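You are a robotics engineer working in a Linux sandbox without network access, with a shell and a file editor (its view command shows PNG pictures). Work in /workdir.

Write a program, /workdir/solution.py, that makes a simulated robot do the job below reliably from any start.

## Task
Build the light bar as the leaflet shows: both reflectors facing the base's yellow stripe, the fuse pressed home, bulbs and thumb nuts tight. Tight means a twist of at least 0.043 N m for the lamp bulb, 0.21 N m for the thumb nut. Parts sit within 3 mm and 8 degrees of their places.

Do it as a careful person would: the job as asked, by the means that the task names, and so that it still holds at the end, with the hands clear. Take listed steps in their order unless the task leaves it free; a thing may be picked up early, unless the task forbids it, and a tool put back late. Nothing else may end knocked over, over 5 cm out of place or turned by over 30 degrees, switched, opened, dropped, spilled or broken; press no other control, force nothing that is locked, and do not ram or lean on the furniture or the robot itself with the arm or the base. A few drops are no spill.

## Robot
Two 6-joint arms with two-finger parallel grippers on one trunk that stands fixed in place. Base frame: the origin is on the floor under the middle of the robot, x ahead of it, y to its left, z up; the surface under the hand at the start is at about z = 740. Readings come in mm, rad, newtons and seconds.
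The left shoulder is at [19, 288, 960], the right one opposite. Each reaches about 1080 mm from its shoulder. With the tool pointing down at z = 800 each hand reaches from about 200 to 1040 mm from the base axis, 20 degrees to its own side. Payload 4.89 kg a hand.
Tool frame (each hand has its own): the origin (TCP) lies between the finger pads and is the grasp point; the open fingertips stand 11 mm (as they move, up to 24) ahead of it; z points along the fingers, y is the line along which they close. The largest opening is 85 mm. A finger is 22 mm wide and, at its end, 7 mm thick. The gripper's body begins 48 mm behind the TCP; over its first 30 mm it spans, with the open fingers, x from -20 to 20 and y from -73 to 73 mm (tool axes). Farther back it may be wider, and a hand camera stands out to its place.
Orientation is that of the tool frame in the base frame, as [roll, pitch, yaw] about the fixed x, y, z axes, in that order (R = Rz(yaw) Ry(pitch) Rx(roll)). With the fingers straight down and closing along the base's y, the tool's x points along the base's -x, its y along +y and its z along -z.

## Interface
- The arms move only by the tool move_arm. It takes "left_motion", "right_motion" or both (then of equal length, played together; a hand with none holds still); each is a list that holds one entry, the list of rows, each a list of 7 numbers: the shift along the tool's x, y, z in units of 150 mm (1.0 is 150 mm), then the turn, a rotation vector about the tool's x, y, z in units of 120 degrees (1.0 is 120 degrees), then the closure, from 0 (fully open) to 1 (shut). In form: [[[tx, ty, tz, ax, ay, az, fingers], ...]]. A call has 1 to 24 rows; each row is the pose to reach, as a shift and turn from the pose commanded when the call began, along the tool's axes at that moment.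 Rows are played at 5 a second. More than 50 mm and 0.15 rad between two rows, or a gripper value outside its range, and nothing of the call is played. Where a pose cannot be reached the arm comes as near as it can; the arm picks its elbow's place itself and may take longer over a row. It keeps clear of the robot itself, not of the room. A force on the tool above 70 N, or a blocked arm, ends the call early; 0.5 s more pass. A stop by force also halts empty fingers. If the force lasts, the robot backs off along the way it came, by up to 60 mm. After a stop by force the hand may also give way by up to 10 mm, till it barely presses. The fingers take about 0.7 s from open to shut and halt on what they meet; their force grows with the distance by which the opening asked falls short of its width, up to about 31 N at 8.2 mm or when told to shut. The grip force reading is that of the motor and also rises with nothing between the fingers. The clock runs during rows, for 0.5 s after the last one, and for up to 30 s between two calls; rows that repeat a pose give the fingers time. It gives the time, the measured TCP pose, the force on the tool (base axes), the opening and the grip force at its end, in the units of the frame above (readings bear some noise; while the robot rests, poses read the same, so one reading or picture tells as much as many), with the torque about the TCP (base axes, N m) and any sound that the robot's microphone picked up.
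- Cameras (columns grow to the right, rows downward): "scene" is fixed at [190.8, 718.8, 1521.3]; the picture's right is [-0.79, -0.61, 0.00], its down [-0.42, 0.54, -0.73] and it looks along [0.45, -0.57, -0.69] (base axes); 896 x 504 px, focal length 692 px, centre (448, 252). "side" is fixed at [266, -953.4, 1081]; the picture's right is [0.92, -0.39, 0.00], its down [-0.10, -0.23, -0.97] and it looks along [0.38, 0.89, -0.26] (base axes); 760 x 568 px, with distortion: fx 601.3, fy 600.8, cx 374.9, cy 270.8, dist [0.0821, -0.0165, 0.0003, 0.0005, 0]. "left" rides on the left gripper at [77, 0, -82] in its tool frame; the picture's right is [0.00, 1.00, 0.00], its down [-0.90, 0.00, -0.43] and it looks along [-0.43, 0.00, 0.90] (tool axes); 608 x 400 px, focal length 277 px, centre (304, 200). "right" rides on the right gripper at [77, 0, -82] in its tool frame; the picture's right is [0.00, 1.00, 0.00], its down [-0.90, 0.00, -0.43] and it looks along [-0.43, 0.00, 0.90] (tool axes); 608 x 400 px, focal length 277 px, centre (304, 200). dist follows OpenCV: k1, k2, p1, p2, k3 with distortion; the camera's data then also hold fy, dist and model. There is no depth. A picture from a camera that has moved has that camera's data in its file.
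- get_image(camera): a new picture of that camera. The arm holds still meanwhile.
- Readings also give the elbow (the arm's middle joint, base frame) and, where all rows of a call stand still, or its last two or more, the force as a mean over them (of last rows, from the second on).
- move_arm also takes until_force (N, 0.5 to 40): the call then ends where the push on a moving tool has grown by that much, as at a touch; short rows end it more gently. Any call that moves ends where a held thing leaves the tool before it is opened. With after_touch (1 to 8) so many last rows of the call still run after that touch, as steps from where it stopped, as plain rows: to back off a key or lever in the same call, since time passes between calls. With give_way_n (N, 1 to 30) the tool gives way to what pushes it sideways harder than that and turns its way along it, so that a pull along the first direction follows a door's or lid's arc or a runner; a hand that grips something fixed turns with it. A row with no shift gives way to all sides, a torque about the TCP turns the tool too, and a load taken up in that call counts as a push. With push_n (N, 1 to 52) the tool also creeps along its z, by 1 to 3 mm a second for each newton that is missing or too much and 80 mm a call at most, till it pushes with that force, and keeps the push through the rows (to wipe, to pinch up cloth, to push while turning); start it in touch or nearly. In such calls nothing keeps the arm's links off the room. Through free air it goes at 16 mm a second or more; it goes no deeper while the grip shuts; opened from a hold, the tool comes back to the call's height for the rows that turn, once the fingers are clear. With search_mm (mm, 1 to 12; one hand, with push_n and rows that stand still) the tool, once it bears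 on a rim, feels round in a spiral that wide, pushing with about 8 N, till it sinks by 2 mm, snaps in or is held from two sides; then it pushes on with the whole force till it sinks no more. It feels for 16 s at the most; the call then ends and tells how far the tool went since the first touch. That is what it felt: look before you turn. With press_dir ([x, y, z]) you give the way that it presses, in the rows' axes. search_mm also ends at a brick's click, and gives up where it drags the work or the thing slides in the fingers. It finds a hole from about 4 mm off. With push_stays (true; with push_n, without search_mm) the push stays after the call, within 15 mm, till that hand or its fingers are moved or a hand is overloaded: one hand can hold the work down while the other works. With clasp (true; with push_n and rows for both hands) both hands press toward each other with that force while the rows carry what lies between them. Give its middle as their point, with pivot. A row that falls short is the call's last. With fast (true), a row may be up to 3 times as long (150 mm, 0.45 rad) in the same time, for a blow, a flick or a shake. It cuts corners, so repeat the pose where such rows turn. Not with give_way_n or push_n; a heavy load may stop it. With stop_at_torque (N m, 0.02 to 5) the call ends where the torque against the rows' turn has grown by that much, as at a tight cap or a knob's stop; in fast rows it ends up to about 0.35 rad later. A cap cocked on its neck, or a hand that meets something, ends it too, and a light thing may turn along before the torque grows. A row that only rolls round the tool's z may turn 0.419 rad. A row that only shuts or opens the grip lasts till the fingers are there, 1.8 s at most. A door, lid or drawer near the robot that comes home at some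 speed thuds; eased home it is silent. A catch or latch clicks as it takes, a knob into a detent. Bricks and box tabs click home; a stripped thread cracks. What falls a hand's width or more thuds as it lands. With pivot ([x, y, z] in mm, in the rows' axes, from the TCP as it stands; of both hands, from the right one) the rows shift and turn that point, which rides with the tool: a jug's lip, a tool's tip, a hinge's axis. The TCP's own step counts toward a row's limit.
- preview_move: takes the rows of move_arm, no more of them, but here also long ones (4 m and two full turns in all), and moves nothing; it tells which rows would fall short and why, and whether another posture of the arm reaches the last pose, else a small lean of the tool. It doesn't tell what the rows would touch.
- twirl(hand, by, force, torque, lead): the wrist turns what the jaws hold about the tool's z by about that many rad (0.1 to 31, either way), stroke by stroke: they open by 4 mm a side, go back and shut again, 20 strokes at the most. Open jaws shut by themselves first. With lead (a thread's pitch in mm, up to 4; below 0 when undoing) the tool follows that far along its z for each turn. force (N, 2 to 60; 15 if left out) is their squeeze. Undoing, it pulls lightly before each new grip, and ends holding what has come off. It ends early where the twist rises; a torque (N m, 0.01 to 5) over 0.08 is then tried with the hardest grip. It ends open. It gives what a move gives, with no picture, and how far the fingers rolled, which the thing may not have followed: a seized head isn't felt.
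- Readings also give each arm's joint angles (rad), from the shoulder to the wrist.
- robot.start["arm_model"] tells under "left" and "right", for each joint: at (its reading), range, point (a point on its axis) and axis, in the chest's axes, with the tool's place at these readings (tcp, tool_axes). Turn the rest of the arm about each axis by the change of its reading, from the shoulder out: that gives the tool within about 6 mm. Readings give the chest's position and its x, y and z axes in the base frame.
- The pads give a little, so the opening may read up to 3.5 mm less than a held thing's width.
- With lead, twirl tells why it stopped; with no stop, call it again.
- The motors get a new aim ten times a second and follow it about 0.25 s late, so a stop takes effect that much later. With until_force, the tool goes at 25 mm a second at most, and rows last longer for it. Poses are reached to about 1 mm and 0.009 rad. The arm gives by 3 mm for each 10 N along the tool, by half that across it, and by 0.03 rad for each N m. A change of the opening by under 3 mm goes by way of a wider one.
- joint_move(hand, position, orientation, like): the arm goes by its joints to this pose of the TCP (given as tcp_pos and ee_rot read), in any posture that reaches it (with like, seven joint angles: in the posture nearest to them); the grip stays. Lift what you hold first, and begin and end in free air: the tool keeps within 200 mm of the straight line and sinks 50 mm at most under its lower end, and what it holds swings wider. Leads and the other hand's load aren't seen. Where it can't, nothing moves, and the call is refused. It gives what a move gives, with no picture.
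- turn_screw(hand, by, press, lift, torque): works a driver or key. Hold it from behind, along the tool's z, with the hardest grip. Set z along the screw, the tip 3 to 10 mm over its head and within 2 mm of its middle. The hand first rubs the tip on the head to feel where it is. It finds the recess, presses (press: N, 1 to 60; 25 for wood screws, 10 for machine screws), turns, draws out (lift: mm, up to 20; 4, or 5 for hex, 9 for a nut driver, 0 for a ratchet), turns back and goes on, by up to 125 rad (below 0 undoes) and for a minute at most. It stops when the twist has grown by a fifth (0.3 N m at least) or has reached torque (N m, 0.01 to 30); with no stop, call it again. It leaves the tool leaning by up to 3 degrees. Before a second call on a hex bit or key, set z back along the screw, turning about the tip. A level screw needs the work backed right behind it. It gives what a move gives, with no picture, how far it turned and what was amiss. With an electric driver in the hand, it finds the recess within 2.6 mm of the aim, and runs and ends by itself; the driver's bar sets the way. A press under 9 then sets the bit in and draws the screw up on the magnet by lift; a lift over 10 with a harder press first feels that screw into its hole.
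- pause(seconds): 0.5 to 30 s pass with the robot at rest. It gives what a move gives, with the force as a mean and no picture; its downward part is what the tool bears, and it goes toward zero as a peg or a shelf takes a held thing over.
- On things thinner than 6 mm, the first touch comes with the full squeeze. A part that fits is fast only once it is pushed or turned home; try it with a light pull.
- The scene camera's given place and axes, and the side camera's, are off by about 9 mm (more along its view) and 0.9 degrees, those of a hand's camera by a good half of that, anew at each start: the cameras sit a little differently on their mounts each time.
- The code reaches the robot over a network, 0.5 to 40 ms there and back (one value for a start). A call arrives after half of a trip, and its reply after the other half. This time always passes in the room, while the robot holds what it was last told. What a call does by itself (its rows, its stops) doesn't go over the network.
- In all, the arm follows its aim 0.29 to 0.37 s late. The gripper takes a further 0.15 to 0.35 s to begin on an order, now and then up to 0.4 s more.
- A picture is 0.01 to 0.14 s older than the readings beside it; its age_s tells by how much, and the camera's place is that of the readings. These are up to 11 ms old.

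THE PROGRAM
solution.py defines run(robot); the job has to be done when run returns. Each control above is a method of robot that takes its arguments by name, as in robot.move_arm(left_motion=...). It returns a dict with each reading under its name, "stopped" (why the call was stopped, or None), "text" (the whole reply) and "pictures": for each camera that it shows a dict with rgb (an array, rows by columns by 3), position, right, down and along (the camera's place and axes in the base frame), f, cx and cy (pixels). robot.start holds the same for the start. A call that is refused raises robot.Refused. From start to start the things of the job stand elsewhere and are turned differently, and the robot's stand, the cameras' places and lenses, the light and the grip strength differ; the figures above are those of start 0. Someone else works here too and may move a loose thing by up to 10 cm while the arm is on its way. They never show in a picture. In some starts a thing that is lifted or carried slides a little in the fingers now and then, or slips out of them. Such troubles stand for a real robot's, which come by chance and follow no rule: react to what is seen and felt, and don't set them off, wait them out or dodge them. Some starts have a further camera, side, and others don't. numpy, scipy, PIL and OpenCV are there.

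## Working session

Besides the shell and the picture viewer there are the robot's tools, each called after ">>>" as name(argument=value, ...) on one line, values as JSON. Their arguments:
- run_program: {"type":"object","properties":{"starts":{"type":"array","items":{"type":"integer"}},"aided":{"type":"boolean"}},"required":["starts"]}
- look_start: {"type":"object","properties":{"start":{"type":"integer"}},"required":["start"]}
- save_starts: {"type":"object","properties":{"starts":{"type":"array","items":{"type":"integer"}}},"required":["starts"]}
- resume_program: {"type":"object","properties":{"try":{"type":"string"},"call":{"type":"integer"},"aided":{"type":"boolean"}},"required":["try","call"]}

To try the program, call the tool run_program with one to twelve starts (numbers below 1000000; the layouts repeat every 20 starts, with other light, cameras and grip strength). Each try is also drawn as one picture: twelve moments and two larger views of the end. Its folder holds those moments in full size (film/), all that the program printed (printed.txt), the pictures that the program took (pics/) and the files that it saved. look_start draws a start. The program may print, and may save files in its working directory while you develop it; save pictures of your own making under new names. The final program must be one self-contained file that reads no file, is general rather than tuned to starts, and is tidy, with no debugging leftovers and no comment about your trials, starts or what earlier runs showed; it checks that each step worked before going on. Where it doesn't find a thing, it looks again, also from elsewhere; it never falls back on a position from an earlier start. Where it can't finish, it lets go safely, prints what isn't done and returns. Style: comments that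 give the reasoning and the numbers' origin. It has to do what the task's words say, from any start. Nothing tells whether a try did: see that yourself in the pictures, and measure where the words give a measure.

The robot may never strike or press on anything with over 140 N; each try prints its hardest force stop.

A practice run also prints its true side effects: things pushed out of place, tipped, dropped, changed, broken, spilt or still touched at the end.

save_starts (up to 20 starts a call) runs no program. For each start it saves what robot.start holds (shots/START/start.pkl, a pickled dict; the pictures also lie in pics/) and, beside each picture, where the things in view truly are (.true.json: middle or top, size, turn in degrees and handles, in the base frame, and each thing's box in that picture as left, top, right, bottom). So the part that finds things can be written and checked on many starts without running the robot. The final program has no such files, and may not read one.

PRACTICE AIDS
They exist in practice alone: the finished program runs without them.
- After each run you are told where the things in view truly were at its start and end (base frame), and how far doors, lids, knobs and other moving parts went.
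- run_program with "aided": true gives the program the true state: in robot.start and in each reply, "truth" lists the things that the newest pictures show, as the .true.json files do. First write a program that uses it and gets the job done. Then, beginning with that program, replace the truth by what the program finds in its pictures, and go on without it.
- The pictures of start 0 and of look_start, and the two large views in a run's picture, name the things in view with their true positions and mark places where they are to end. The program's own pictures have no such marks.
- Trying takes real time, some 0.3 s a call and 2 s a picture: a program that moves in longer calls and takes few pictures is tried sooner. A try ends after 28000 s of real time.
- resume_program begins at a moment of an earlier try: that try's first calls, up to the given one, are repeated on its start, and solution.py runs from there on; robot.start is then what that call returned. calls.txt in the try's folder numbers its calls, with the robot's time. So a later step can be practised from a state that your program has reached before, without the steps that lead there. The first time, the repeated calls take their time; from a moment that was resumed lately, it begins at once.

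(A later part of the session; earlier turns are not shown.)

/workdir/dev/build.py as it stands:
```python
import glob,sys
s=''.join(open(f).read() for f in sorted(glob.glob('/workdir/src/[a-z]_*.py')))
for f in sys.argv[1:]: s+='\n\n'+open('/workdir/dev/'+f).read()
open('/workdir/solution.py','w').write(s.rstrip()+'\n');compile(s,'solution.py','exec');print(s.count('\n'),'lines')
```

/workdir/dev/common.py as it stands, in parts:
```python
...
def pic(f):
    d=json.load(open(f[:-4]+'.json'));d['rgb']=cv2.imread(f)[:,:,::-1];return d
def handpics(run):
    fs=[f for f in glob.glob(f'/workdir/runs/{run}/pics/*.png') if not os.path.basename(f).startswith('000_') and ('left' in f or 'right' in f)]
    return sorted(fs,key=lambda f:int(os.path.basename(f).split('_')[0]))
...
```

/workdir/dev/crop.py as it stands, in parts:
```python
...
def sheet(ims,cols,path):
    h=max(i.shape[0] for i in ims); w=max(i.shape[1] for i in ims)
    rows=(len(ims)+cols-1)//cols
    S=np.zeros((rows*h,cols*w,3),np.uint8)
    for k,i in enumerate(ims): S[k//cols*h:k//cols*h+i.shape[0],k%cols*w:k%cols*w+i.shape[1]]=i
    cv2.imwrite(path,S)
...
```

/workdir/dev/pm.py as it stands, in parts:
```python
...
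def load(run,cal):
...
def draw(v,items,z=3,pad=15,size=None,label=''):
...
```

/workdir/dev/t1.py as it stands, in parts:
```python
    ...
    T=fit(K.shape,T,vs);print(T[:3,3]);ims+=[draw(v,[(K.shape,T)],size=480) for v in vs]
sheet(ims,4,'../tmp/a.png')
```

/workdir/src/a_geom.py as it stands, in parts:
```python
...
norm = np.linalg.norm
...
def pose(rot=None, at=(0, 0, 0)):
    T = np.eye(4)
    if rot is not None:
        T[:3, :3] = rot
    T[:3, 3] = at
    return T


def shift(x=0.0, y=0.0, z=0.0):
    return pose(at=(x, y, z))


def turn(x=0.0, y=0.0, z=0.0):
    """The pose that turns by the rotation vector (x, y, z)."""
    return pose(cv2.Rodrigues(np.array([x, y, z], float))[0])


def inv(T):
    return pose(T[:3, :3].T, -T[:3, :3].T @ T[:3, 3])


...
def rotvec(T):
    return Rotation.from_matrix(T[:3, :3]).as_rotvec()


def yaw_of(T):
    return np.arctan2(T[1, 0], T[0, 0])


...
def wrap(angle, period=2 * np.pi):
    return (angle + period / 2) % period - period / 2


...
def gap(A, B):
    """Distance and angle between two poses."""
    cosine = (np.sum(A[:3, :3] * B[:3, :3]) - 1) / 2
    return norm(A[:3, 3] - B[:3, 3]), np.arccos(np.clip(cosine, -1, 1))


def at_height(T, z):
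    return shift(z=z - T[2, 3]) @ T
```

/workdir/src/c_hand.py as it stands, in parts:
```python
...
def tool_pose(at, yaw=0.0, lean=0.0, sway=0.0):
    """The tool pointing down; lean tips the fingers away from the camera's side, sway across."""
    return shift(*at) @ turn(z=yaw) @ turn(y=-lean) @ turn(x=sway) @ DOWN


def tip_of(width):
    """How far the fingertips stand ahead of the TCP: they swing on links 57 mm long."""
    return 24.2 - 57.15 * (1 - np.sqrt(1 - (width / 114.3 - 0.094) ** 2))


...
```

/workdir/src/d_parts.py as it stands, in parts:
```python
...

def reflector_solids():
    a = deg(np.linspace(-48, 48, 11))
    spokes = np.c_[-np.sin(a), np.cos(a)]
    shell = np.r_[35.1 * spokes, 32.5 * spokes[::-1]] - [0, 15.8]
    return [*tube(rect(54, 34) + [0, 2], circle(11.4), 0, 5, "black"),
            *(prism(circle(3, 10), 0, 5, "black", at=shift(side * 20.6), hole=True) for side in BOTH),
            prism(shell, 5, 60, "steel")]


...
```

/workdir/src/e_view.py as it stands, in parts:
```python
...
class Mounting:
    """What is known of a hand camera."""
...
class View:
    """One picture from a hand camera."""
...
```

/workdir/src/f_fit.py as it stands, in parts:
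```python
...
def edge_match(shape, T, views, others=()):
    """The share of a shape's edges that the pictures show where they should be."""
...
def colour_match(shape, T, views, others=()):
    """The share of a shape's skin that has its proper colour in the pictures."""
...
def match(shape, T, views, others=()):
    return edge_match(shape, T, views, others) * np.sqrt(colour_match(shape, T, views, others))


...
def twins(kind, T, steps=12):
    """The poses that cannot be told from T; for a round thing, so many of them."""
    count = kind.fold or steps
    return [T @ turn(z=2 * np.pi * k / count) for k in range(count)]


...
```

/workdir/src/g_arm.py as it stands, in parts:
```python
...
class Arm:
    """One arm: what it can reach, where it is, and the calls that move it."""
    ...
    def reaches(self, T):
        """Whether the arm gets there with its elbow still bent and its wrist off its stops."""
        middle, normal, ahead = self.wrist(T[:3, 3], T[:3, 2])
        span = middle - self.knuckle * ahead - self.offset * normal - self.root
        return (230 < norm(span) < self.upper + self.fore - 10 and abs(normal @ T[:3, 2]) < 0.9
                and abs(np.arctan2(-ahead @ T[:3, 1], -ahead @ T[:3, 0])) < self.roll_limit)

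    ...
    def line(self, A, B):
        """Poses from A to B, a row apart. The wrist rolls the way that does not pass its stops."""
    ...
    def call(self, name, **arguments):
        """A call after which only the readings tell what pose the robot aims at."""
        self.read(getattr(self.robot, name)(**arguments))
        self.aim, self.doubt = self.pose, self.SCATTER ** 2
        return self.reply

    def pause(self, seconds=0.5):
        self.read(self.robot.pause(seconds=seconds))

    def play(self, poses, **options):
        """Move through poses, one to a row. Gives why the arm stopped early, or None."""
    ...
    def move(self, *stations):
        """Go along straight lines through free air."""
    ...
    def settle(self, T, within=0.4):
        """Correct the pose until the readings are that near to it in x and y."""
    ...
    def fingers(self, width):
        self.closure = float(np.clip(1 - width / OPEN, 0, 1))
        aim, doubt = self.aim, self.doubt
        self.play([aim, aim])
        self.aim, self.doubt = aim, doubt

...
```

View /workdir/start0/pics/000_scene.png

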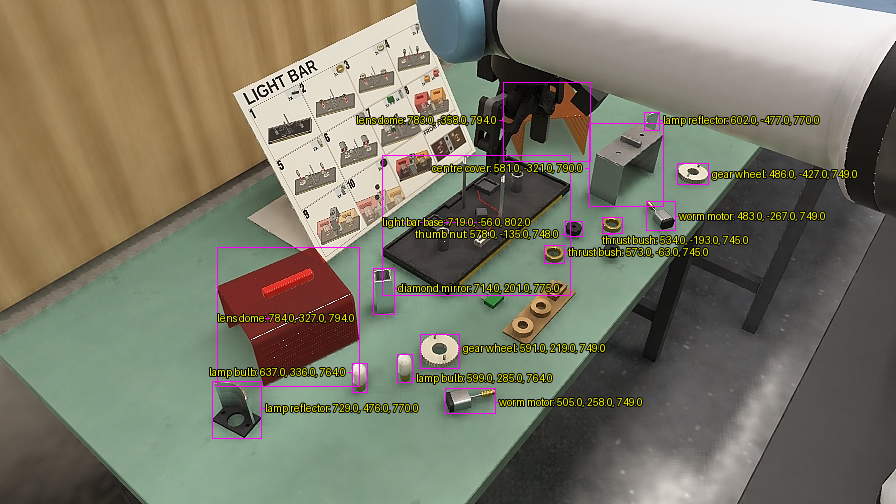

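```bash
cd /workdir && cat dev/pm.py dev/crop.py && ls tmp | head -100 && ls runs
```

```text
from common import *
def nutline(p):
    a=np.arange(60)*2*np.pi/60
    return circle(p['r']+p['a']*np.cos(10*a)+p['b']*np.cos(20*a),60)
def arc(p):
    a=np.linspace(-p['a'],p['a'],13)*np.pi/180
    c=np.array([0,p['y']-p['r']]); d=np.c_[-np.sin(a),np.cos(a)]
    return np.r_[c+d*(p['r']+p['t']/2),(c+d*(p['r']-p['t']/2))[::-1]]
ALONG_Y=turn(x=-np.pi/2)  # z -> +y
ALONG_X=turn(z=np.pi/2)@turn(x=np.pi/2)  # outline (y,z), extruded along x
def hood(w,h,r,z0=0):
    o=rect(w,2*h,r)[:10]
    return np.r_[o,[[-w/2,z0],[w/2,z0]]]
def arch(w,h,r,t,z0=0):
    o=np.roll(hood(w,h,r,z0),1,0); i=np.roll(hood(w-2*t,h-t,max(r-t,.3),z0),1,0)
    return np.r_[o,i[::-1]]
PM={
'bush':(dict(R=16.5,r=11,r2=12,h=10),lambda p:[prism(circle(p['R'],32),0,p['h'],'gold'),lathe([(p['r'],0),(p['r2'],p['h'])],'gold',32,hole=True)]),
'gear':(dict(R=27.2,r=11,h=10,px=20,pr=2,ph=18),lambda p:[prism(circle(p['R'],40),0,p['h'],'cream',weight=.3),prism(circle(p['r'],32),0,p['h'],'cream',hole=True)]+[lathe([(p['pr'],p['h']),(p['pr'],p['ph']-1),(p['pr']-.8,p['ph'])],'steel',12,at=shift(s*p['px'])) for s in(-1,1)]),
'nut':(dict(r=13.3,a=.6,b=.1,hr=3.4,h=16,z0=6,br=8),lambda p:[prism(nutline(p),p['z0'],p['h'],'black'),prism(circle(p['hr'],16),p['z0'],p['h'],'black',hole=True),prism(circle(8),0,p['z0'],'black')]),
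'bulb':(dict(r0=6,z1=16,z2=22,R=9.5,z3=40,r4=7.5,r5=4),lambda p:[prism(circle(p['r0']),0,p['z1'],'gold'),lathe([(p['r0'],p['z1']),(p['R'],p['z2']),(p['R'],p['z3']),(p['r4'],45),(p['r5'],48)],'white')]),
'mirror':(dict(w=26,i=21,h=70),lambda p:[prism(rect(p['w'],p['w']),0,p['h'],'steel'),prism(rect(p['i'],p['i']),0,p['h'],'steel',hole=True)]),
'fuse':(dict(w=30,t=9,z1=11,z2=31,bx=7,bw=8),lambda p:[prism(rect(p['w'],p['t'],1),p['z1'],p['z2'],'green')]+[prism(rect(p['bw'],2),0,p['z1'],'steel',at=shift(s*p['bx'])) for s in(-1,1)]),
'motor':(dict(w=24,h=19,r=5,y0=1.5,y1=28,y2=33.5,wr=4,wy=-15,wy0=-33.5,sr=1.2),lambda p:(lambda A:[prism(rect(p['w'],p['h'],p['r']),p['y0'],p['y1'],'steel',at=A),prism(rect(p['w'],p['h'],p['r']),p['y1'],33.5,'black',at=A),prism(circle(p['sr'],8),p['wy'],p['y0'],'steel',at=A),prism(circle(p['wr'],16),p['wy0'],p['wy'],'gold',at=A)])(shift(z=p['h']/2)@ALONG_Y)),
'refl':(dict(w=54,y0=-14,y1=20,h=4,hr=11.5,px=20,pr=3,r=32,y=17,t=2.5,a=48,H=60),lambda p:[prism(rect(p['w'],p['y1']-p['y0'])+[0,(p['y0']+p['y1'])/2],0,p['h'],'black'),prism(circle(p['hr']),0,p['h'],'black',hole=True)]+[prism(circle(p['pr'],12),0,p['h'],'black',hole=True,at=shift(s*p['px'])) for s in(-1,1)]+[prism(arc(p),p['h'],p['H'],'steel')]),
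'dome':(dict(l=151,w=132,h=95,r=12,hl=68,hw=10,H=108,hx=7),lambda p:[prism(arch(p['w'],p['h'],p['r'],2.5),-p['l']/2,p['l']/2,'lens',at=ALONG_X),prism(hood(p['w'],p['h'],p['r']),p['l']/2-2.5,p['l']/2,'lens',at=ALONG_X,weight=0),prism(hood(p['hw'],p['H'],2,p['h']),p['hx']-p['hl']/2,p['hx']+p['hl']/2,'lens',at=ALONG_X)]),
'holder':(dict(l=150,w=40,h=3,x1=0,x2=-50,R=16,r=8,H=15,sx=50,sl=36,sw=15,il=26,iw=6,sh=13),lambda p:[prism(rect(p['l'],p['w']),0,p['h'],'wood')]+[prism(circle(p[k]),p['h'],p['H'],'wood',at=shift(p[x]),hole=k=='r') for x in('x1','x2') for k in 'Rr']+[prism(rect(p['sl'],p['sw']),p['h'],p['sh'],'wood',at=shift(p['sx'])),prism(rect(p['il'],p['iw']),p['h'],p['sh'],'wood',at=shift(p['sx']),hole=True)]),
'cover':(dict(l=56,w=140,h=88,r=3,t=2.5,hl=40,hw=10,H=100,hy=36,hr=5),lambda p:[prism(rect(p['l'],p['w']),p['h']-p['t'],p['h'],'steel')]+[prism(rect(p['l'],p['t']),0,p['h']-p['t'],'steel',at=shift(y=s*(p['w']-p['t'])/2)) for s in(-1,1)]+[prism(circle(p['hr'],16),p['h']-p['t'],p['h'],'steel',at=shift(y=s*p['hy']),hole=True) for s in(-1,1)]+[prism(hood(p['hw'],p['H'],2,p['h']),-p['hl']/2,p['hl']/2,'steel',at=ALONG_X)]),
'base':(dict(l=356,w=144,il=348,iw=136,f=8,h=14,px=100,pR=10,pr=7,ph=40,sy=36,sr=3,sh=125,fx=-48,fy=-38,fl=29,fw=12,fil=23,fiw=4,fh=18,dw=18,dh=20,cx=68,cy=40,cw=30,cl=36,ct=2.5,ch=16,tl=36,ty=58,th=14),lambda p:
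  [prism(rect(p['l'],p['w']),0,p['h'],'black'),prism(rect(p['il'],p['iw']),p['f'],p['h'],'black',hole=True)]
  +[prism(circle(p[k]),p['f'],p['ph'],'black',at=shift(s*p['px']),hole=k=='pr') for s in(-1,1) for k in('pR','pr')]
  +[lathe([(p['sr'],p['f']),(p['sr'],p['sh']-2),(p.get('st',2),p['sh'])],'steel',12,at=shift(y=s*p['sy'])) for s in(-1,1)]
  +[prism(rect(p['fl'],p['fw']),p['f'],p['fh'],'white',at=shift(p['fx'],p['fy'])),prism(rect(p['fil'],p['fiw']),p['f'],p['fh'],'white',at=shift(p['fx'],p['fy']),hole=True)]
  +[prism(rect(p['dw'],p['dw']),p['f'],p['dh'],'black',at=turn(z=np.pi/4))]
  +[prism(rect(p['cw']-k*2*p['ct'],p['cl']-k*2*p['ct']),p['f'],p['ch'],'black',at=shift(s*p['cx'],p['cy']),hole=k==1) for s in(-1,1) for k in (0,1)]
  +[prism(rect(p['tl'],6),p['f'],p['th'],'black',at=shift(y=s*(p['ty']+3))) for s in(-1,1)]),
}
def load(run,cal):
    L=pickle.load(open(f'/workdir/runs/{run}/log.pkl','rb'))
    ms={}
    for h,x in cal.items():
        ms[h]=Mounting(); ms[h].offset=shift(*x[:3])@turn(*np.array(x[3:])/1000)
    V=[]
    for l in L:
        v=View(l['reply']['pictures'][l['cam']],ms.get(l['cam'],Mounting())); v.tag=l['tag']; v.last=l['last']; v.cam=l['cam']; V.append(v)
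    for h in ms:
        vs=[v for v in V if v.cam==h]
        dark=np.percentile([v.rgb.max(2) for v in vs],85,axis=0)<100
        free=(cv2.dilate(dark.astype(np.uint8),np.ones((15,15)))==0).astype(np.uint8)
        for v in vs: v.free=free
    return V
def draw(v,items,z=3,pad=15,size=None,label=''):
    px=[v.project(apply(T,s.points[v.visible(s,T)])) for s,T in items]
    a=np.concatenate(px)
    if not len(a): return np.zeros((10,10,3),np.uint8)
    lo=np.maximum(0,a.min(0)-pad).astype(int);hi=(a.max(0)+pad).astype(int)
    c=v.rgb[lo[1]:hi[1],lo[0]:hi[0],::-1]
    if size: z=size/max(c.shape[:2])
    im=cv2.resize(c,None,fx=z,fy=z,interpolation=cv2.INTER_CUBIC)
    for p in ((a-lo+.5)*z-.5): cv2.circle(im,tuple(int(round(q*4)) for q in p),3,(255,0,255),-1,cv2.LINE_AA,2)
    cv2.putText(im,label,(3,14),0,0.5,(0,0,255),1)
    return im
def pfit(name,obs,fixed=(),reaches=(10,6,6,4,3,2,2,1.5,1.5,1.5),p=None,sig=3,spacing=1.2,cal=False):
    """obs: list of [T, views, free dofs(list of idx), optional per-view carrier]"""
    p=dict(p or PM[name][0]);f=PM[name][1];keys=[k for k in p if k not in fixed];p0=dict(p)
    ms=list({id(v.mounting):v.mounting for o in obs for v in o[1]}.values()) if cal else []
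    for reach in reaches:
        S=Shape(f(p),spacing);D=[]
        for k in keys:
            for e in(1e-5,-1e-5):
                S2=Shape(f({**p,k:p[k]+e}),spacing)
                if len(S2.points)==len(S.points): D.append((S2.points-S.points)/e);break
            else: D.append(0*S.points)
        D=np.array(D).reshape(len(keys),len(S.points),3);n=len(keys)+6*len(obs)+6*len(ms);H=np.zeros((n,n));g=np.zeros(n);es=[]
        for j,o in enumerate(obs):
            for v in o[1]:
                C=getattr(v,'carrier',EYE);T=C@o[0]
                idx=v.visible(S,T,getattr(v,'others',()))
                if not len(idx): continue
                E=v.seek(S,T,idx,reach);sl=v.slopes(E);w=trust(E,reach)
                J=np.zeros((len(idx),n));J[:,:len(keys)]=np.einsum('kni,ni->nk',D[:,idx],sl@T[:3,:3])
                J[:,len(keys)+6*j:len(keys)+6*j+6]=np.c_[sl@C[:3,:3],np.cross(E.points-T[:3,3],sl)@C[:3,:3]]
                if cal:
                    c=len(keys)+6*len(obs)+6*ms.index(v.mounting);K=v.camera
                    J[:,c:c+6]=-np.c_[sl@K[:3,:3],np.cross(E.points-K[:3,3],sl)@K[:3,:3]]
                H+=J.T@(J*w[:,None]);g+=J.T@(w*E.offset);es.append(E.offset[E.clear>.5])
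        pr=np.r_[np.full(len(keys),1/sig**2),np.concatenate([[(1e-2 if d<3 else 10) if d in o[2] else 1e14 for d in range(6)] for o in obs]),np.tile([.01]*3+[100]*3,len(ms))]
        g[:len(keys)]+=np.array([p0[k]-p[k] for k in keys])/sig**2
        if reach>5: pr[:len(keys)]=1e9
        x=np.linalg.solve(H+np.diag(pr),g)
        for k,d in zip(keys,x): p[k]+=d
        for j,o in enumerate(obs):
            d=x[len(keys)+6*j:][:6];o[0]=shift(*d[:3])@about(o[0][:3,3],turn(*d[3:]))@o[0]
        for j,m in enumerate(ms):
            d=x[len(keys)+6*len(obs)+6*j:][:6];m.offset=m.offset@shift(*d[:3])@turn(*d[3:])
    sd=np.sqrt(np.diag(np.linalg.inv(H+np.diag(pr))))
    print(name,' '.join(f'{k}={p[k]:.2f}'+('?' if s>.3 else '') for k,s in zip(keys,sd)),'| med',np.median(abs(np.concatenate(es))).round(2))
    for o in obs: print('   ',o[0][:3,3],np.degrees(rotvec(o[0])))
    for m in ms: print('   cal',m.offset[:3,3],rotvec(m.offset)*1000)
    return p,Shape(f(p),spacing)
def tri(obs):
    A=np.zeros((3,3));b=np.zeros(3)
    for v,uv in obs:
        d=unit(v.camera[:3,:3]@np.r_[(np.array(uv)-v.centre)/v.f,1]);M=np.eye(3)-np.outer(d,d);A+=M;b+=M@v.camera[:3,3]
    return np.linalg.solve(A,b)
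def onz(v,uv,z):
    d=v.camera[:3,:3]@np.r_[(np.array(uv)-v.centre)/v.f,1];o=v.camera[:3,3]
    return o+d*(z-o[2])/d[2]
def on(x,y,yaw,z=740): return shift(x,y,z)@turn(z=deg(yaw))
import pickle,cv2,numpy as np,sys
def sheet(ims,cols,path):
    h=max(i.shape[0] for i in ims); w=max(i.shape[1] for i in ims)
    rows=(len(ims)+cols-1)//cols
    S=np.zeros((rows*h,cols*w,3),np.uint8)
    for k,i in enumerate(ims): S[k//cols*h:k//cols*h+i.shape[0],k%cols*w:k%cols*w+i.shape[1]]=i
    cv2.imwrite(path,S)
def crops(L,idx,half,z,cols,path,c=(304,200)):
    ims=[]
    for i in idx:
        im=list(L[i]['reply']['pictures'].values())[0]['rgb'][:,:,::-1]
        a=cv2.resize(im[max(0,c[1]-half):c[1]+half,c[0]-half:c[0]+half],None,fx=z,fy=z,interpolation=cv2.INTER_CUBIC)
        cv2.putText(a,str(i),(3,18),0,0.6,(0,0,255),2); ims.append(a)
    sheet(ims,cols,path)
a.png
b.png
det0.pkl
det1.pkl
det11.pkl
det15.pkl
det17.pkl
det18.pkl
det4.pkl
det8.pkl
lf0.png
lf1.png
lf2.png
o1
o2
sc0.png
sc1.png
sc2.png
sc3.png
sc4.png
002_start15
003_start0
004_start0
005_start0
006_start0
006_start1
007_start11
007_start15
007_start17
007_start18
007_start3
007_start4
007_start6
007_start8
```

```bash
cd /workdir && cat > dev/log.py <<'EOF'
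import pickle,time,re
np.set_printoptions(suppress=True,precision=2,linewidth=170)
class Logged:
    def __init__(s,r): s.r=r;s.start=r.start;s.Refused=r.Refused;s.n=0;s.f=open('log.txt','w')
    def __getattr__(s,name):
        def f(**k):
            s.n+=1
            r=getattr(s.r,name)(**k)
            h=k.get('hand') or ('left' if 'left_motion' in k else 'right' if 'right_motion' in k else None)
            o={a:b for a,b in k.items() if 'motion' not in a}
            if h:
                extra=[l for l in r['text'].split('\n') if l.strip() and not re.match(r'(time|left_|right_|chest|truth)',l)]
                n=len(k[h+'_motion'][0]) if h+'_motion' in k else ''
                print(s.n,name,h,n,o,f"t={r['time']}",r[h+'_tcp_pos'],r[h+'_ee_rot'],'F',r[h+'_wrist_force'],'M',r[h+'_moment'],'w',r[h+'_grip_width'],r[h+'_grasp_force'],r['stopped'] or '',' | '.join(extra)[:400],file=s.f,flush=True)
            else: print(s.n,name,o,file=s.f,flush=True)
            return r
        return f
EOF
cat > dev/e5.py <<'EOF'
def run(robot):
    robot=Logged(robot)
    o,found=pickle.load(open('/workdir/tmp/det0.pkl','rb'))
    L,R=[Arm(robot,h) for h in('left','right')]
    for a in(L,R): a.mounting.offset=o[a.side];a.mounting.slack=3
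    F={}
    for n,T in found: F.setdefault(n,[]).append(T)
    for n in F: F[n].sort(key=lambda T:-T[1,3])
    B=F['base'][0];LOG=[]
    def say(*a): print(*a);print('##',*a,file=robot.f,flush=True)
    def look(a,tag):
        v=a.look();LOG.append((a.side,tag,a.width));pickle.dump(LOG,open('log.pkl','wb'));return v
    def mv(a,*S):
        try: a.move(*S)
        except Trouble as e: say('retry',e);a.move(S[-1])
    def do(a,k,T,seat,point,yaw,width,hover,after=None,lean=0,margin=16):
        nonlocal B
        say('====',k.name,'call',robot.n)
        G0=tool_pose(point,yaw,lean)@shift(z=-tip_of(width))
        C=[(U,S,G) for U in twins(k,T) for S in twins(k,B@seat,4) for G in(G0,G0@turn(z=np.pi)) if a.reaches(U@G) and a.reaches(S@G)]
        T,S,G=min(C,key=lambda c:abs(wrap(yaw_of(c[0]@c[2])-np.pi))*.5+abs(wrap(yaw_of(c[1]@c[2])-np.pi)))
        seat=inv(B)@S
        a.closure=0
        mv(a,at_height(a.aim,1000),at_height(T@G,1000),shift(z=60+k.top(T)-740-point[2])@T@G)
        v=look(a,'pre '+k.name);T2=fit(k.shape,T,[v],LEVEL if k.fold else LEVEL[:5]+(.001,),reaches=(6,4,3,2,1.5,1.5));say('refit',gap(T,T2),edge_match(k.shape,T2,[v]));T=T2
        a.fingers(min(85,width+margin));mv(a,T@G);a.settle(T@G,.8);a.fingers(0);say('width',a.width,width)
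        H=inv(a.pose)@T
        v=look(a,'gripped '+k.name)
        mv(a,at_height(a.aim,1000));v=look(a,'lifted '+k.name)
        P=fit(k.shape,v.tool@H,[v],(3,3,3,.05,.05,.05));say('inhand',(inv(v.tool)@P-H)[:3,3],np.degrees(rotvec(inv(v.tool)@P@inv(H))),edge_match(k.shape,P,[v]),'nominal',(inv(v.tool)@P-inv(G))[:3,3]);H=inv(v.tool)@P
        mv(a,at_height(S@inv(H),1000),shift(z=hover+25)@S@inv(H));v=look(a,'hover '+k.name)
        P=fit(k.shape,v.tool@H,[v],(1,1,1,.02,.02,.02),(2,1.5,1.5));say('inhand',(inv(v.tool)@P-H)[:3,3],np.degrees(rotvec(inv(v.tool)@P@inv(H))),edge_match(k.shape,P,[v]))
        B2=fit(BASE.shape,B,[v],others=[(k.shape,P)]);say('base',(B2@seat-B@seat)[:3,3],np.degrees(gap(B,B2)[1]),edge_match(BASE.shape,B2,[v],[(k.shape,P)]))
        S=B2@seat;goal=S@inv(H)
        mv(a,shift(z=hover+3)@goal);a.settle(shift(z=hover+3)@goal)
        say('call',robot.n)
        st=a.play(a.line(a.aim,shift(z=-hover-9)@a.aim),until_force=5);say('down',st,'part rel seat',(inv(S)@a.pose@H)[:3,3],a.force)
        a.pause();say('   then',(inv(S)@a.pose@H)[:3,3],a.force)
        look(a,'down '+k.name)
        if after: after(a);say('after',(inv(S)@a.pose@H)[:3,3],a.force)
        a.fingers(width+10);mv(a,shift(z=hover+50)@a.aim);a.fingers(85);v=look(a,'done '+k.name)
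        P=fit(k.shape,S,[v],(3,3,5,.05,.05,.1),others=[(BASE.shape,B2)]);say('seated',(inv(S)@P)[:3,3],np.degrees(rotvec(inv(S)@P)),edge_match(k.shape,P,[v],[(BASE.shape,B2)]))
        mv(a,at_height(a.aim,1000))
    mv(R,tool_pose((420,-560,1050)))
    do(L,BUSH,F['bush'][0],shift(-105,0,12),(0,0,2),0,32.6,38)
    do(L,GEAR,F['gear'][0],shift(-105,0,22),(0,0,2),0,56,28)
    do(L,MOTOR,F['motor'][0],shift(-71.6,42.5-18.5,17.5),(3,18.5,12.5),0,30,7,margin=10)
    def tw(a):
        for _ in range(3):
            r=a.call('twirl',hand=a.side,by=12,force=10,torque=.06,lead=2.0);say(r['stopped'],a.pose[:3,3])
            if r['stopped']: break
    do(L,BULB,F['bulb'][1],shift(-105,0,34),(0,0,25),0,19,16,tw)
    do(L,REFLECTOR,F['reflector'][0],shift(-105,0,32),(0,7,42),np.pi/2,52,52)
    do(L,MIRROR,F['mirror'][0],shift(0,0,12)@turn(z=np.pi/4),(0,0,57),0,26,14)
EOF
python dev/build.py log.py e5.py; python - <<'EOF'
import pickle,numpy as np
o,f=pickle.load(open('/workdir/tmp/det0.pkl','rb'))
for n,T in f: print(n,T[:3,3].round(1),np.degrees(np.arctan2(T[1,0],T[0,0])).round(1))
EOF
```

```text
1026 lines
base [719.5 -55.3 740. ] -91.3
leaflet [856.7 -27.5 742.8] -0.1
red dome [783.4 327.5 739.7] -107.0
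amber dome [ 783.5 -357.   739.8] -42.2
cover [ 581.5 -320.6  740.1] 176.0
holder [518.9  60.8 740.2] -90.5
gear [ 486.7 -426.6  740.1] 86.4
gear [590.3 220.  740.1] 136.7
motor [ 483.7 -267.   740. ] 59.1
motor [503.9 258.5 740. ] -35.2
reflector [ 600.1 -476.4  740. ] -89.1
reflector [727.9 479.4 740. ] -169.7
mirror [713.3 202.5 740. ] 48.5
bush [ 534.1 -192.4  740. ] -0.1
bush [572.4 -62.4 740.1] -0.3
bulb [636.  337.1 740. ] -1.9
bulb [598.8 286.1 740. ] 8.9
thumb nut [ 498.9 -125.3  740. ] -0.2
thumb nut [ 578.1 -134.   740. ] -2.2
fuse [608.2  85.5 745.7] -92.5
```

>>> run_program(starts=[0], aided=true)

```text
start 0: the program ran to its end; ended at 293 s after 197 calls; force stops 0; side effects: none; picture: runs/008_start0/film.png
truly, at the start (base frame, mm): light bar base middle [719.0, -56.0, 802.0], turned -91.0 degrees; thrust bush middle [573.0, -63.0, 745.0], turned -31.0 degrees; gear wheel middle [591.0, 219.0, 749.0], turned -32.0 degrees; worm motor middle [505.0, 258.0, 749.0], turned -35.0 degrees; lamp reflector middle [729.0, 476.0, 770.0], turned -170.0 degrees; lens dome middle [784.0, 327.0, 794.0], turned -107.0 degrees; thrust bush middle [534.0, -193.0, 745.0], turned -47.0 degrees; gear wheel middle [486.0, -427.0, 749.0], turned -94.0 degrees; worm motor middle [483.0, -267.0, 749.0], turned 59.0 degrees; lamp reflector middle [602.0, -477.0, 770.0], turned -89.0 degrees; lens dome middle [783.0, -358.0, 794.0], turned -42.0 degrees; diamond mirror middle [714.0, 201.0, 775.0], turned -42.0 degrees; centre cover middle [581.0, -321.0, 790.0], turned -4.0 degrees; lamp bulb middle [637.0, 336.0, 764.0], turned 69.0 degrees; thumb nut middle [578.0, -135.0, 748.0], turned 84.0 degrees; lamp bulb middle [599.0, 285.0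, 764.0], turned -101.0 degrees
truly, at the end (base frame, mm): light bar base middle [720.0, -56.0, 802.0], turned -92.0 degrees; thrust bush middle [723.0, 49.0, 759.0], turned -34.0 degrees; gear wheel middle [723.0, 49.0, 773.0], turned 96.0 degrees; worm motor middle [746.0, 15.0, 769.0], turned -92.0 degrees; lamp reflector middle [731.0, 50.0, 811.0], turned -92.0 degrees; lens dome middle [784.0, 327.0, 794.0], turned -107.0 degrees; thrust bush middle [534.0, -193.0, 745.0], turned -47.0 degrees; gear wheel middle [486.0, -427.0, 749.0], turned -94.0 degrees; worm motor middle [483.0, -267.0, 749.0], turned 59.0 degrees; lamp reflector middle [602.0, -477.0, 770.0], turned -89.0 degrees; lens dome middle [783.0, -358.0, 794.0], turned -42.0 degrees; diamond mirror middle [720.0, -55.0, 789.0], turned 43.0 degrees; centre cover middle [581.0, -321.0, 790.0], turned -4.0 degrees; lamp bulb middle [637.0, 336.0, 764.0], turned 69.0 degrees; thumb nut middle [578.0, -135.0, 748.0], turned 84.0 degrees; lamp bulb middle [723.0, 49.0, 801.0], turned -102.0 degrees
ow 1 (left hand): the force on the tool changed by as much as was asked; the commanded pose now lies on the row's line, as far along as the tool got part rel seat [0.32 0.2  2.8 ] [ 0.1 -0.1  1.3]
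   then [0.32 0.2  2.9 ] [-0.3  0.1  0.8]
seated [ 0.67 -0.44 -0.02] [-0.08 -3.68 -1.25] 0.6167466008998865
==== bulb call 106
refit (np.float64(0.660833167473127), np.float64(0.00024544040608892706)) 0.7534055320881977
width 18.6 19
inhand [-0.08 -0.61 -2.23] [ 0.44 -2.39 -0.32] 0.7120739733871454 nominal [ 0.26 -0.3  -1.71]
inhand [ 0.13  0.22 -0.05] [-0.36  0.27 -0.07] 0.6444802927353933
base [ 0.38 -0.13  0.13] 0.30867331265418513 0.6023470232906232
call 126
down stopped in row 1 (left hand): the force on the tool changed by as much as was asked; the commanded pose now lies on the row's line, as far along as the tool got part rel seat [-1.04  0.6  10.65] [0.8 0.2 1.4]
   then [-1.13  0.55 10.66] [0.8 0.2 0.4]
None [723.74  49.37 827.64]
the twist at the wrist rose to the torque asked for [723.54  49.27 827.44]
after [-1.19  0.15  6.12] [0.9 0.  0.2]
seated [0.34 0.63 0.71] [-0.11  1.48  0.34] 0.6370967467789238
==== reflector call 138
refit (np.float64(0.6082300067572431), np.float64(0.0026314166142705417)) 0.6289761669766554
width 52.0 52
inhand [-0.27  0.66 -0.44] [-0.72 -0.33 -0.07] 0.6734833850450079 nominal [-0.06  0.03 -0.59]
inhand [ 0.08  0.05 -0.05] [-0.37  0.19 -0.13] 0.5749976512655823
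base [ 0.51 -0.04  0.21] 0.3115366478185666 0.6879130068206705
call 155
down stopped in row 2 (left hand): the force on the tool changed by as much as was asked; the commanded pose now lies on the row's line, as far along as the tool got part rel seat [ 0.82  1.32 10.57] [0.1 0.8 0.5]
   then [ 0.82  1.32 10.47] [-0.5  0.   3. ]
seated [0.03 3.2  1.06] [ 2.98 -0.35 -0.  ] 0.3399507987047184
==== mirror call 165
refit (np.float64(0.4457947159645181), np.float64(0.0030798442526780417)) 0.7352928462503968
width 25.8 26
inhand [-0.11  0.05  0.55] [-0.32  0.51 -0.14] 0.7046224080146666 nominal [-0.72  0.16  0.75]
inhand [-0.31  0.11  0.59] [-0.16  0.18  0.17] 0.6047967166821537
base [-0.05  0.21 -0.1 ] 0.40832866118844663 0.6817389953344958
call 187
down stopped in row 1 (left hand): the force on the tool changed by as much as was asked; the commanded pose now lies on the row's line, as far along as the tool got part rel seat [ 0.07 -0.51  1.8 ] [ 0.  -0.3  1.2]
   then [ 0.07 -0.51  1.8 ] [-0.2  0.1  0.4]
seated [-0.08 -0.36  1.37] [-0.04 -0.45  0.01] 0.7240414065347116
```

```bash
cd /workdir && cat runs/008_start0/printed.txt | head -32 | cut -c1-260; grep -n -B1 -A3 "until_force\|twirl" runs/008_start0/log.txt | cut -c1-420
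```

```text
==== bush call 1
refit (np.float64(0.36912871009657167), np.float64(0.00012411114995994983)) 0.7614633885733998
width 32.8 32.6
inhand [-0.74 -0.3  -0.97] [-3.42 -6.5   0.13] 0.3650817737485898 nominal [-1.05 -0.52 -0.87]
inhand [ 0.06 -0.04 -0.4 ] [-1.06 -1.5  -0.12] 0.3971634607151569
base [-0.94 -0.13  0.02] 0.07210730989039554 0.6525174155628068
call 25
down stopped in row 1 (left hand): the force on the tool changed by as much as was asked; the commanded pose now lies on the row's line, as far along as the tool got part rel seat [-0.45  0.04 36.88] [0.  0.5 0.1]
   then [-0.6   0.04 37.08] [-0.3 -1.3  0. ]
seated [ 0.25  0.22 -1.32] [ 0.76 -0.39 -0.01] 0.12106897128203184
==== gear call 35
refit (np.float64(0.9285301689542971), np.float64(0.001714343768872268)) 0.45356795310269243
width 54.8 56
inhand [-0.85 -0.38  0.01] [ 0.24 -1.8  -0.21] 0.4553402103779119 nominal [ 0.04 -0.04 -0.76]
inhand [-0.02  0.05 -0.19] [-0.16 -0.53 -0.02] 0.4162897721079403
base [-1.37 -0.28  0.06] 0.08077741501108701 0.7147465313598297
call 68
down stopped in row 1 (left hand): the force on the tool changed by as much as was asked; the commanded pose now lies on the row's line, as far along as the tool got part rel seat [ 0.03  1.23 27.84] [ 0.4  1.6 -0.2]
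   then [-0.12  0.98 28.04] [-0.2  0.1  0. ]
seated [0.05 1.52 2.84] [1.46 0.6  5.61] 0.48907043169583597
==== motor call 78
refit (np.float64(0.46410816724646475), np.float64(0.0018813242525735003)) 0.7613177435381133
width 30.1 30
inhand [-0.74  0.29 -0.19] [-0.5  -1.24 -0.37] 0.8044410395630675 nominal [-0.77  0.02  0.38]
inhand [-0.18 -0.3   0.5 ] [ 0.89 -0.17  0.33] 0.5616245705045764
base [ 0.25 -0.28  0.09] 0.3030200333219226 0.6270515525470736
call 96
down stopped in row 1 (left hand): the force on the tool changed by as much as was asked; the commanded pose now lies on the row's line, as far along as the tool got part rel seat [0.32 0.2  2.8 ] [ 0.1 -0.1  1.3]
   then [0.32 0.2  2.9 ] [-0.3  0.1  0.8]
seated [ 0.67 -0.44 -0.02] [-0.08 -3.68 -1.25] 0.6167466008998865
==== bulb call 106
refit (np.float64(0.660833167473127), np.float64(0.00024544040608892706)) 0.7534055320881977
32-## call 25
33:26 move_arm left 2 {'until_force': 5} t=32.1 [722.6, 50.9, 812.8] [-3.082, -0.119, 3.117] F [0.0, 0.5, 0.1] M [0.02, 0.02, -0.02] w 32.8 30.8 stopped in row 1 (left hand): the force on the tool changed by as much as was asked; the commanded pose now lies on the row's line, as far along as the tool got left joints allow a turn about the tool's z of: [3.316, -2.793] | stopped in row 1 (left hand): the force on the t
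34-## down stopped in row 1 (left hand): the force on the tool changed by as much as was asked; the commanded pose now lies on the row's line, as far along as the tool got part rel seat [-0.45  0.04 36.88] [0.  0.5 0.1]
35-27 pause {'seconds': 0.5}
36-##    then [-0.6   0.04 37.08] [-0.3 -1.3  0. ]
--
85-## call 68
86:69 move_arm left 1 {'until_force': 5} t=81.9 [722.2, 49.6, 810.3] [-3.14, -0.028, -1.6] F [0.4, 1.6, -0.2] M [0.01, -0.01, 0.01] w 54.8 29.2 stopped in row 1 (left hand): the force on the tool changed by as much as was asked; the commanded pose now lies on the row's line, as far along as the tool got left joints allow a turn about the tool's z of: [4.887, -1.047] | stopped in row 1 (left hand): the force on the to
87-## down stopped in row 1 (left hand): the force on the tool changed by as much as was asked; the commanded pose now lies on the row's line, as far along as the tool got part rel seat [ 0.03  1.23 27.84] [ 0.4  1.6 -0.2]
88-70 pause {'seconds': 0.5}
89-##    then [-0.12  0.98 28.04] [-0.2  0.1  0. ]
--
123-## call 96
124:97 move_arm left 1 {'until_force': 5} t=116.2 [764.1, 11.2, 796.5] [-3.136, -0.019, 1.532] F [0.1, -0.1, 1.3] M [0.0, -0.02, -0.02] w 30.1 30.2 stopped in row 1 (left hand): the force on the tool changed by as much as was asked; the commanded pose now lies on the row's line, as far along as the tool got left joints allow a turn about the tool's z of: [1.745, -4.189] | stopped in row 1 (left hand): the force on th
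125-## down stopped in row 1 (left hand): the force on the tool changed by as much as was asked; the commanded pose now lies on the row's line, as far along as the tool got part rel seat [0.32 0.2  2.8 ] [ 0.1 -0.1  1.3]
126-98 pause {'seconds': 0.5}
127-##    then [0.32 0.2  2.9 ] [-0.3  0.1  0.8]
--
163-## call 126
164:127 move_arm left 1 {'until_force': 5} t=151.8 [723.8, 49.1, 832.1] [3.127, -0.044, 3.103] F [0.8, 0.2, 1.4] M [-0.06, 0.02, -0.03] w 18.6 30.9 stopped in row 1 (left hand): the force on the tool changed by as much as was asked; the commanded pose now lies on the row's line, as far along as the tool got left joints allow a turn about the tool's z of: [3.316, -2.618] | stopped in row 1 (left hand): the force on th
165-## down stopped in row 1 (left hand): the force on the tool changed by as much as was asked; the commanded pose now lies on the row's line, as far along as the tool got part rel seat [-1.04  0.6  10.65] [0.8 0.2 1.4]
166-128 pause {'seconds': 0.5}
167-##    then [-1.13  0.55 10.66] [0.8 0.2 0.4]
--
169-130 get_image {'camera': 'left'}
170:131 twirl left  {'hand': 'left', 'by': 12, 'force': 10, 'torque': 0.06, 'lead': 2.0} t=195.9 [723.8, 48.9, 827.8] [-3.107, 0.026, 0.525] F [0.4, -0.2, -0.1] M [-0.04, -0.01, -0.02] w 28.8 0.0  fingers rolled: 12.008 | strokes: 5
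171-## None [723.74  49.37 827.64]
172:132 twirl left  {'hand': 'left', 'by': 12, 'force': 10, 'torque': 0.06, 'lead': 2.0} t=215.9 [723.6, 48.8, 827.6] [3.11, -0.039, -2.826] F [0.9, 0.0, 0.2] M [0.02, -0.03, 0.0] w 28.8 0.1 the twist at the wrist rose to the torque asked for fingers rolled: 0.14 | strokes: 2 | stopped: the twist at the wrist rose to the torque asked for
173-## the twist at the wrist rose to the torque asked for [723.54  49.27 827.44]
174-## after [-1.19  0.15  6.12] [0.9 0.  0.2]
175-133 move_arm left 2 {} t=217.0 [723.6, 48.8, 827.6] [3.11, -0.039, -2.826] F [0.4, 0.4, 0.6] M [0.0, 0.0, -0.01] w 28.8 0.0  left joints allow a turn about the tool's z of: [3.665, -2.269]
--
205-## call 155
206:156 move_arm left 2 {'until_force': 5} t=247.8 [731.2, 48.8, 844.3] [-3.131, -0.009, 3.108] F [0.1, 0.8, 0.5] M [0.05, -0.01, -0.02] w 52.0 30.3 stopped in row 2 (left hand): the force on the tool changed by as much as was asked; the commanded pose now lies on the row's line, as far along as the tool got left joints allow a turn about the tool's z of: [3.316, -2.618] | stopped in row 2 (left hand): the force on t
207-## down stopped in row 2 (left hand): the force on the tool changed by as much as was asked; the commanded pose now lies on the row's line, as far along as the tool got part rel seat [ 0.82  1.32 10.57] [0.1 0.8 0.5]
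208-157 pause {'seconds': 0.5}
209-##    then [ 0.82  1.32 10.47] [-0.5  0.   3. ]
--
247-## call 187
248:188 move_arm left 1 {'until_force': 5} t=284.2 [718.5, -56.3, 835.0] [-3.14, 0.007, -2.388] F [0.0, -0.3, 1.2] M [0.01, 0.01, 0.01] w 25.8 31.1 stopped in row 1 (left hand): the force on the tool changed by as much as was asked; the commanded pose now lies on the row's line, as far along as the tool got left joints allow a turn about the tool's z of: [4.189, -1.745] | stopped in row 1 (left hand): the force on th
249-## down stopped in row 1 (left hand): the force on the tool changed by as much as was asked; the commanded pose now lies on the row's line, as far along as the tool got part rel seat [ 0.07 -0.51  1.8 ] [ 0.  -0.3  1.2]
250-189 pause {'seconds': 0.5}
251-##    then [ 0.07 -0.51  1.8 ] [-0.2  0.1  0.4]
```

```bash
cd /workdir/dev && cat > sh.py <<'EOF'
# sheet of program pictures: sh.py run cols zoom x0 x1 y0 y1 idx...
from common import *
run=sys.argv[1];cols=int(sys.argv[2]);z=float(sys.argv[3]);x0,x1,y0,y1=map(int,sys.argv[4:8])
fs=handpics(run);ims=[]
for i in map(int,sys.argv[8:]):
    im=cv2.resize(cv2.imread(fs[i])[y0:y1,x0:x1],None,fx=z,fy=z,interpolation=cv2.INTER_CUBIC if z>1 else cv2.INTER_AREA);cv2.putText(im,f'{i} '+os.path.basename(fs[i])[:-4],(3,14),0,.5,(0,0,255),1);ims.append(im)
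sheet(ims,cols,'/workdir/tmp/a.png')
EOF
python sh.py 008_start0 3 1.5 130 480 80 340 4 10 16 22 28 34 17 23 29
```

```text
(no output)
```

View /workdir/tmp/a.png

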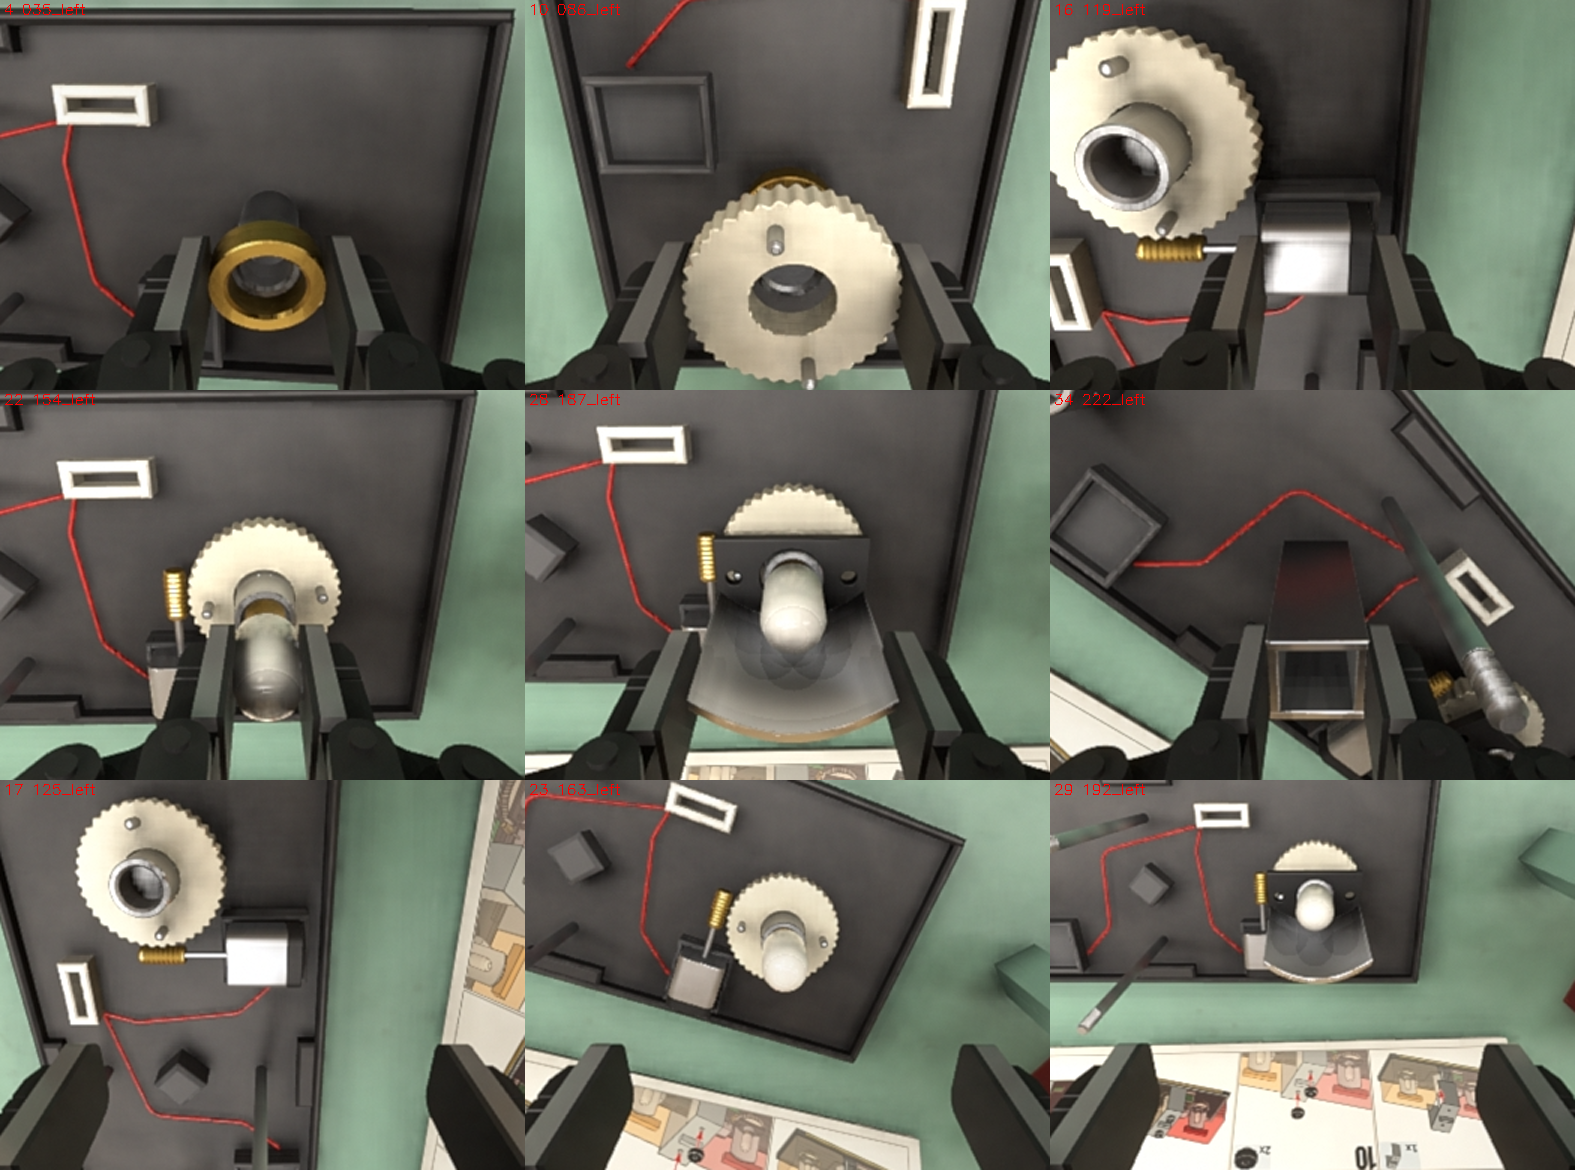

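```bash
cd /workdir/dev && cat >> common.py <<'EOF'
def views_of(run,s):
    L=pickle.load(open(f'/workdir/runs/{run}/log.pkl','rb'));o,found=pickle.load(open(f'/workdir/tmp/det{s}.pkl','rb'));M={h:Mounting() for h in o};V=[]
    for h in M: M[h].offset=o[h];M[h].slack=3
    for f,(h,tag,w) in zip(handpics(run),L):
        v=View(pic(f),M[h],w);v.cam=h;v.tag=tag;V.append(v)
    return V,M,found
KINDS={k.name:k for k in PARTS+(BASE,LEAFLET,HOLDER)}
EOF
cat > t2.py <<'EOF'
from pm import *
V,M,found=views_of('008_start0',0)
ims=[]
for v in V:
    if v.tag.startswith('gripped'):
        k=KINDS[v.tag[8:]];T=min((T for n,T in found if n==k.name),key=lambda T:norm((T-v.tool)[:2,3]))
        T2=fit(k.shape,T,[v]);print(k.name,(T2-T)[:3,3],edge_match(k.shape,T2,[v]),colour_match(k.shape,T2,[v]))
        ims.append(draw(v,[(k.shape,T2)],size=520))
sheet(ims,3,'../tmp/a.png')
EOF
python t2.py
```

```text
bush [-0.02 -0.41  0.  ] 0.15023959792716834 0.15599591264673152
gear [ 0.6  -0.9   0.01] 0.4142192265916167 0.8017087452339386
motor [ 0.73 -0.59  0.01] 0.6232201239243955 0.8377754683939472
bulb [ 0.47 -0.33 -0.02] 0.5805947646012545 0.41320709715732146
reflector [ 1.33 -0.65  0.01] 0.6331061578439134 0.9428847076827884
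mirror [ 0.1  -0.22 -0.  ] 0.5460087165851151 0.4712693181516607
```

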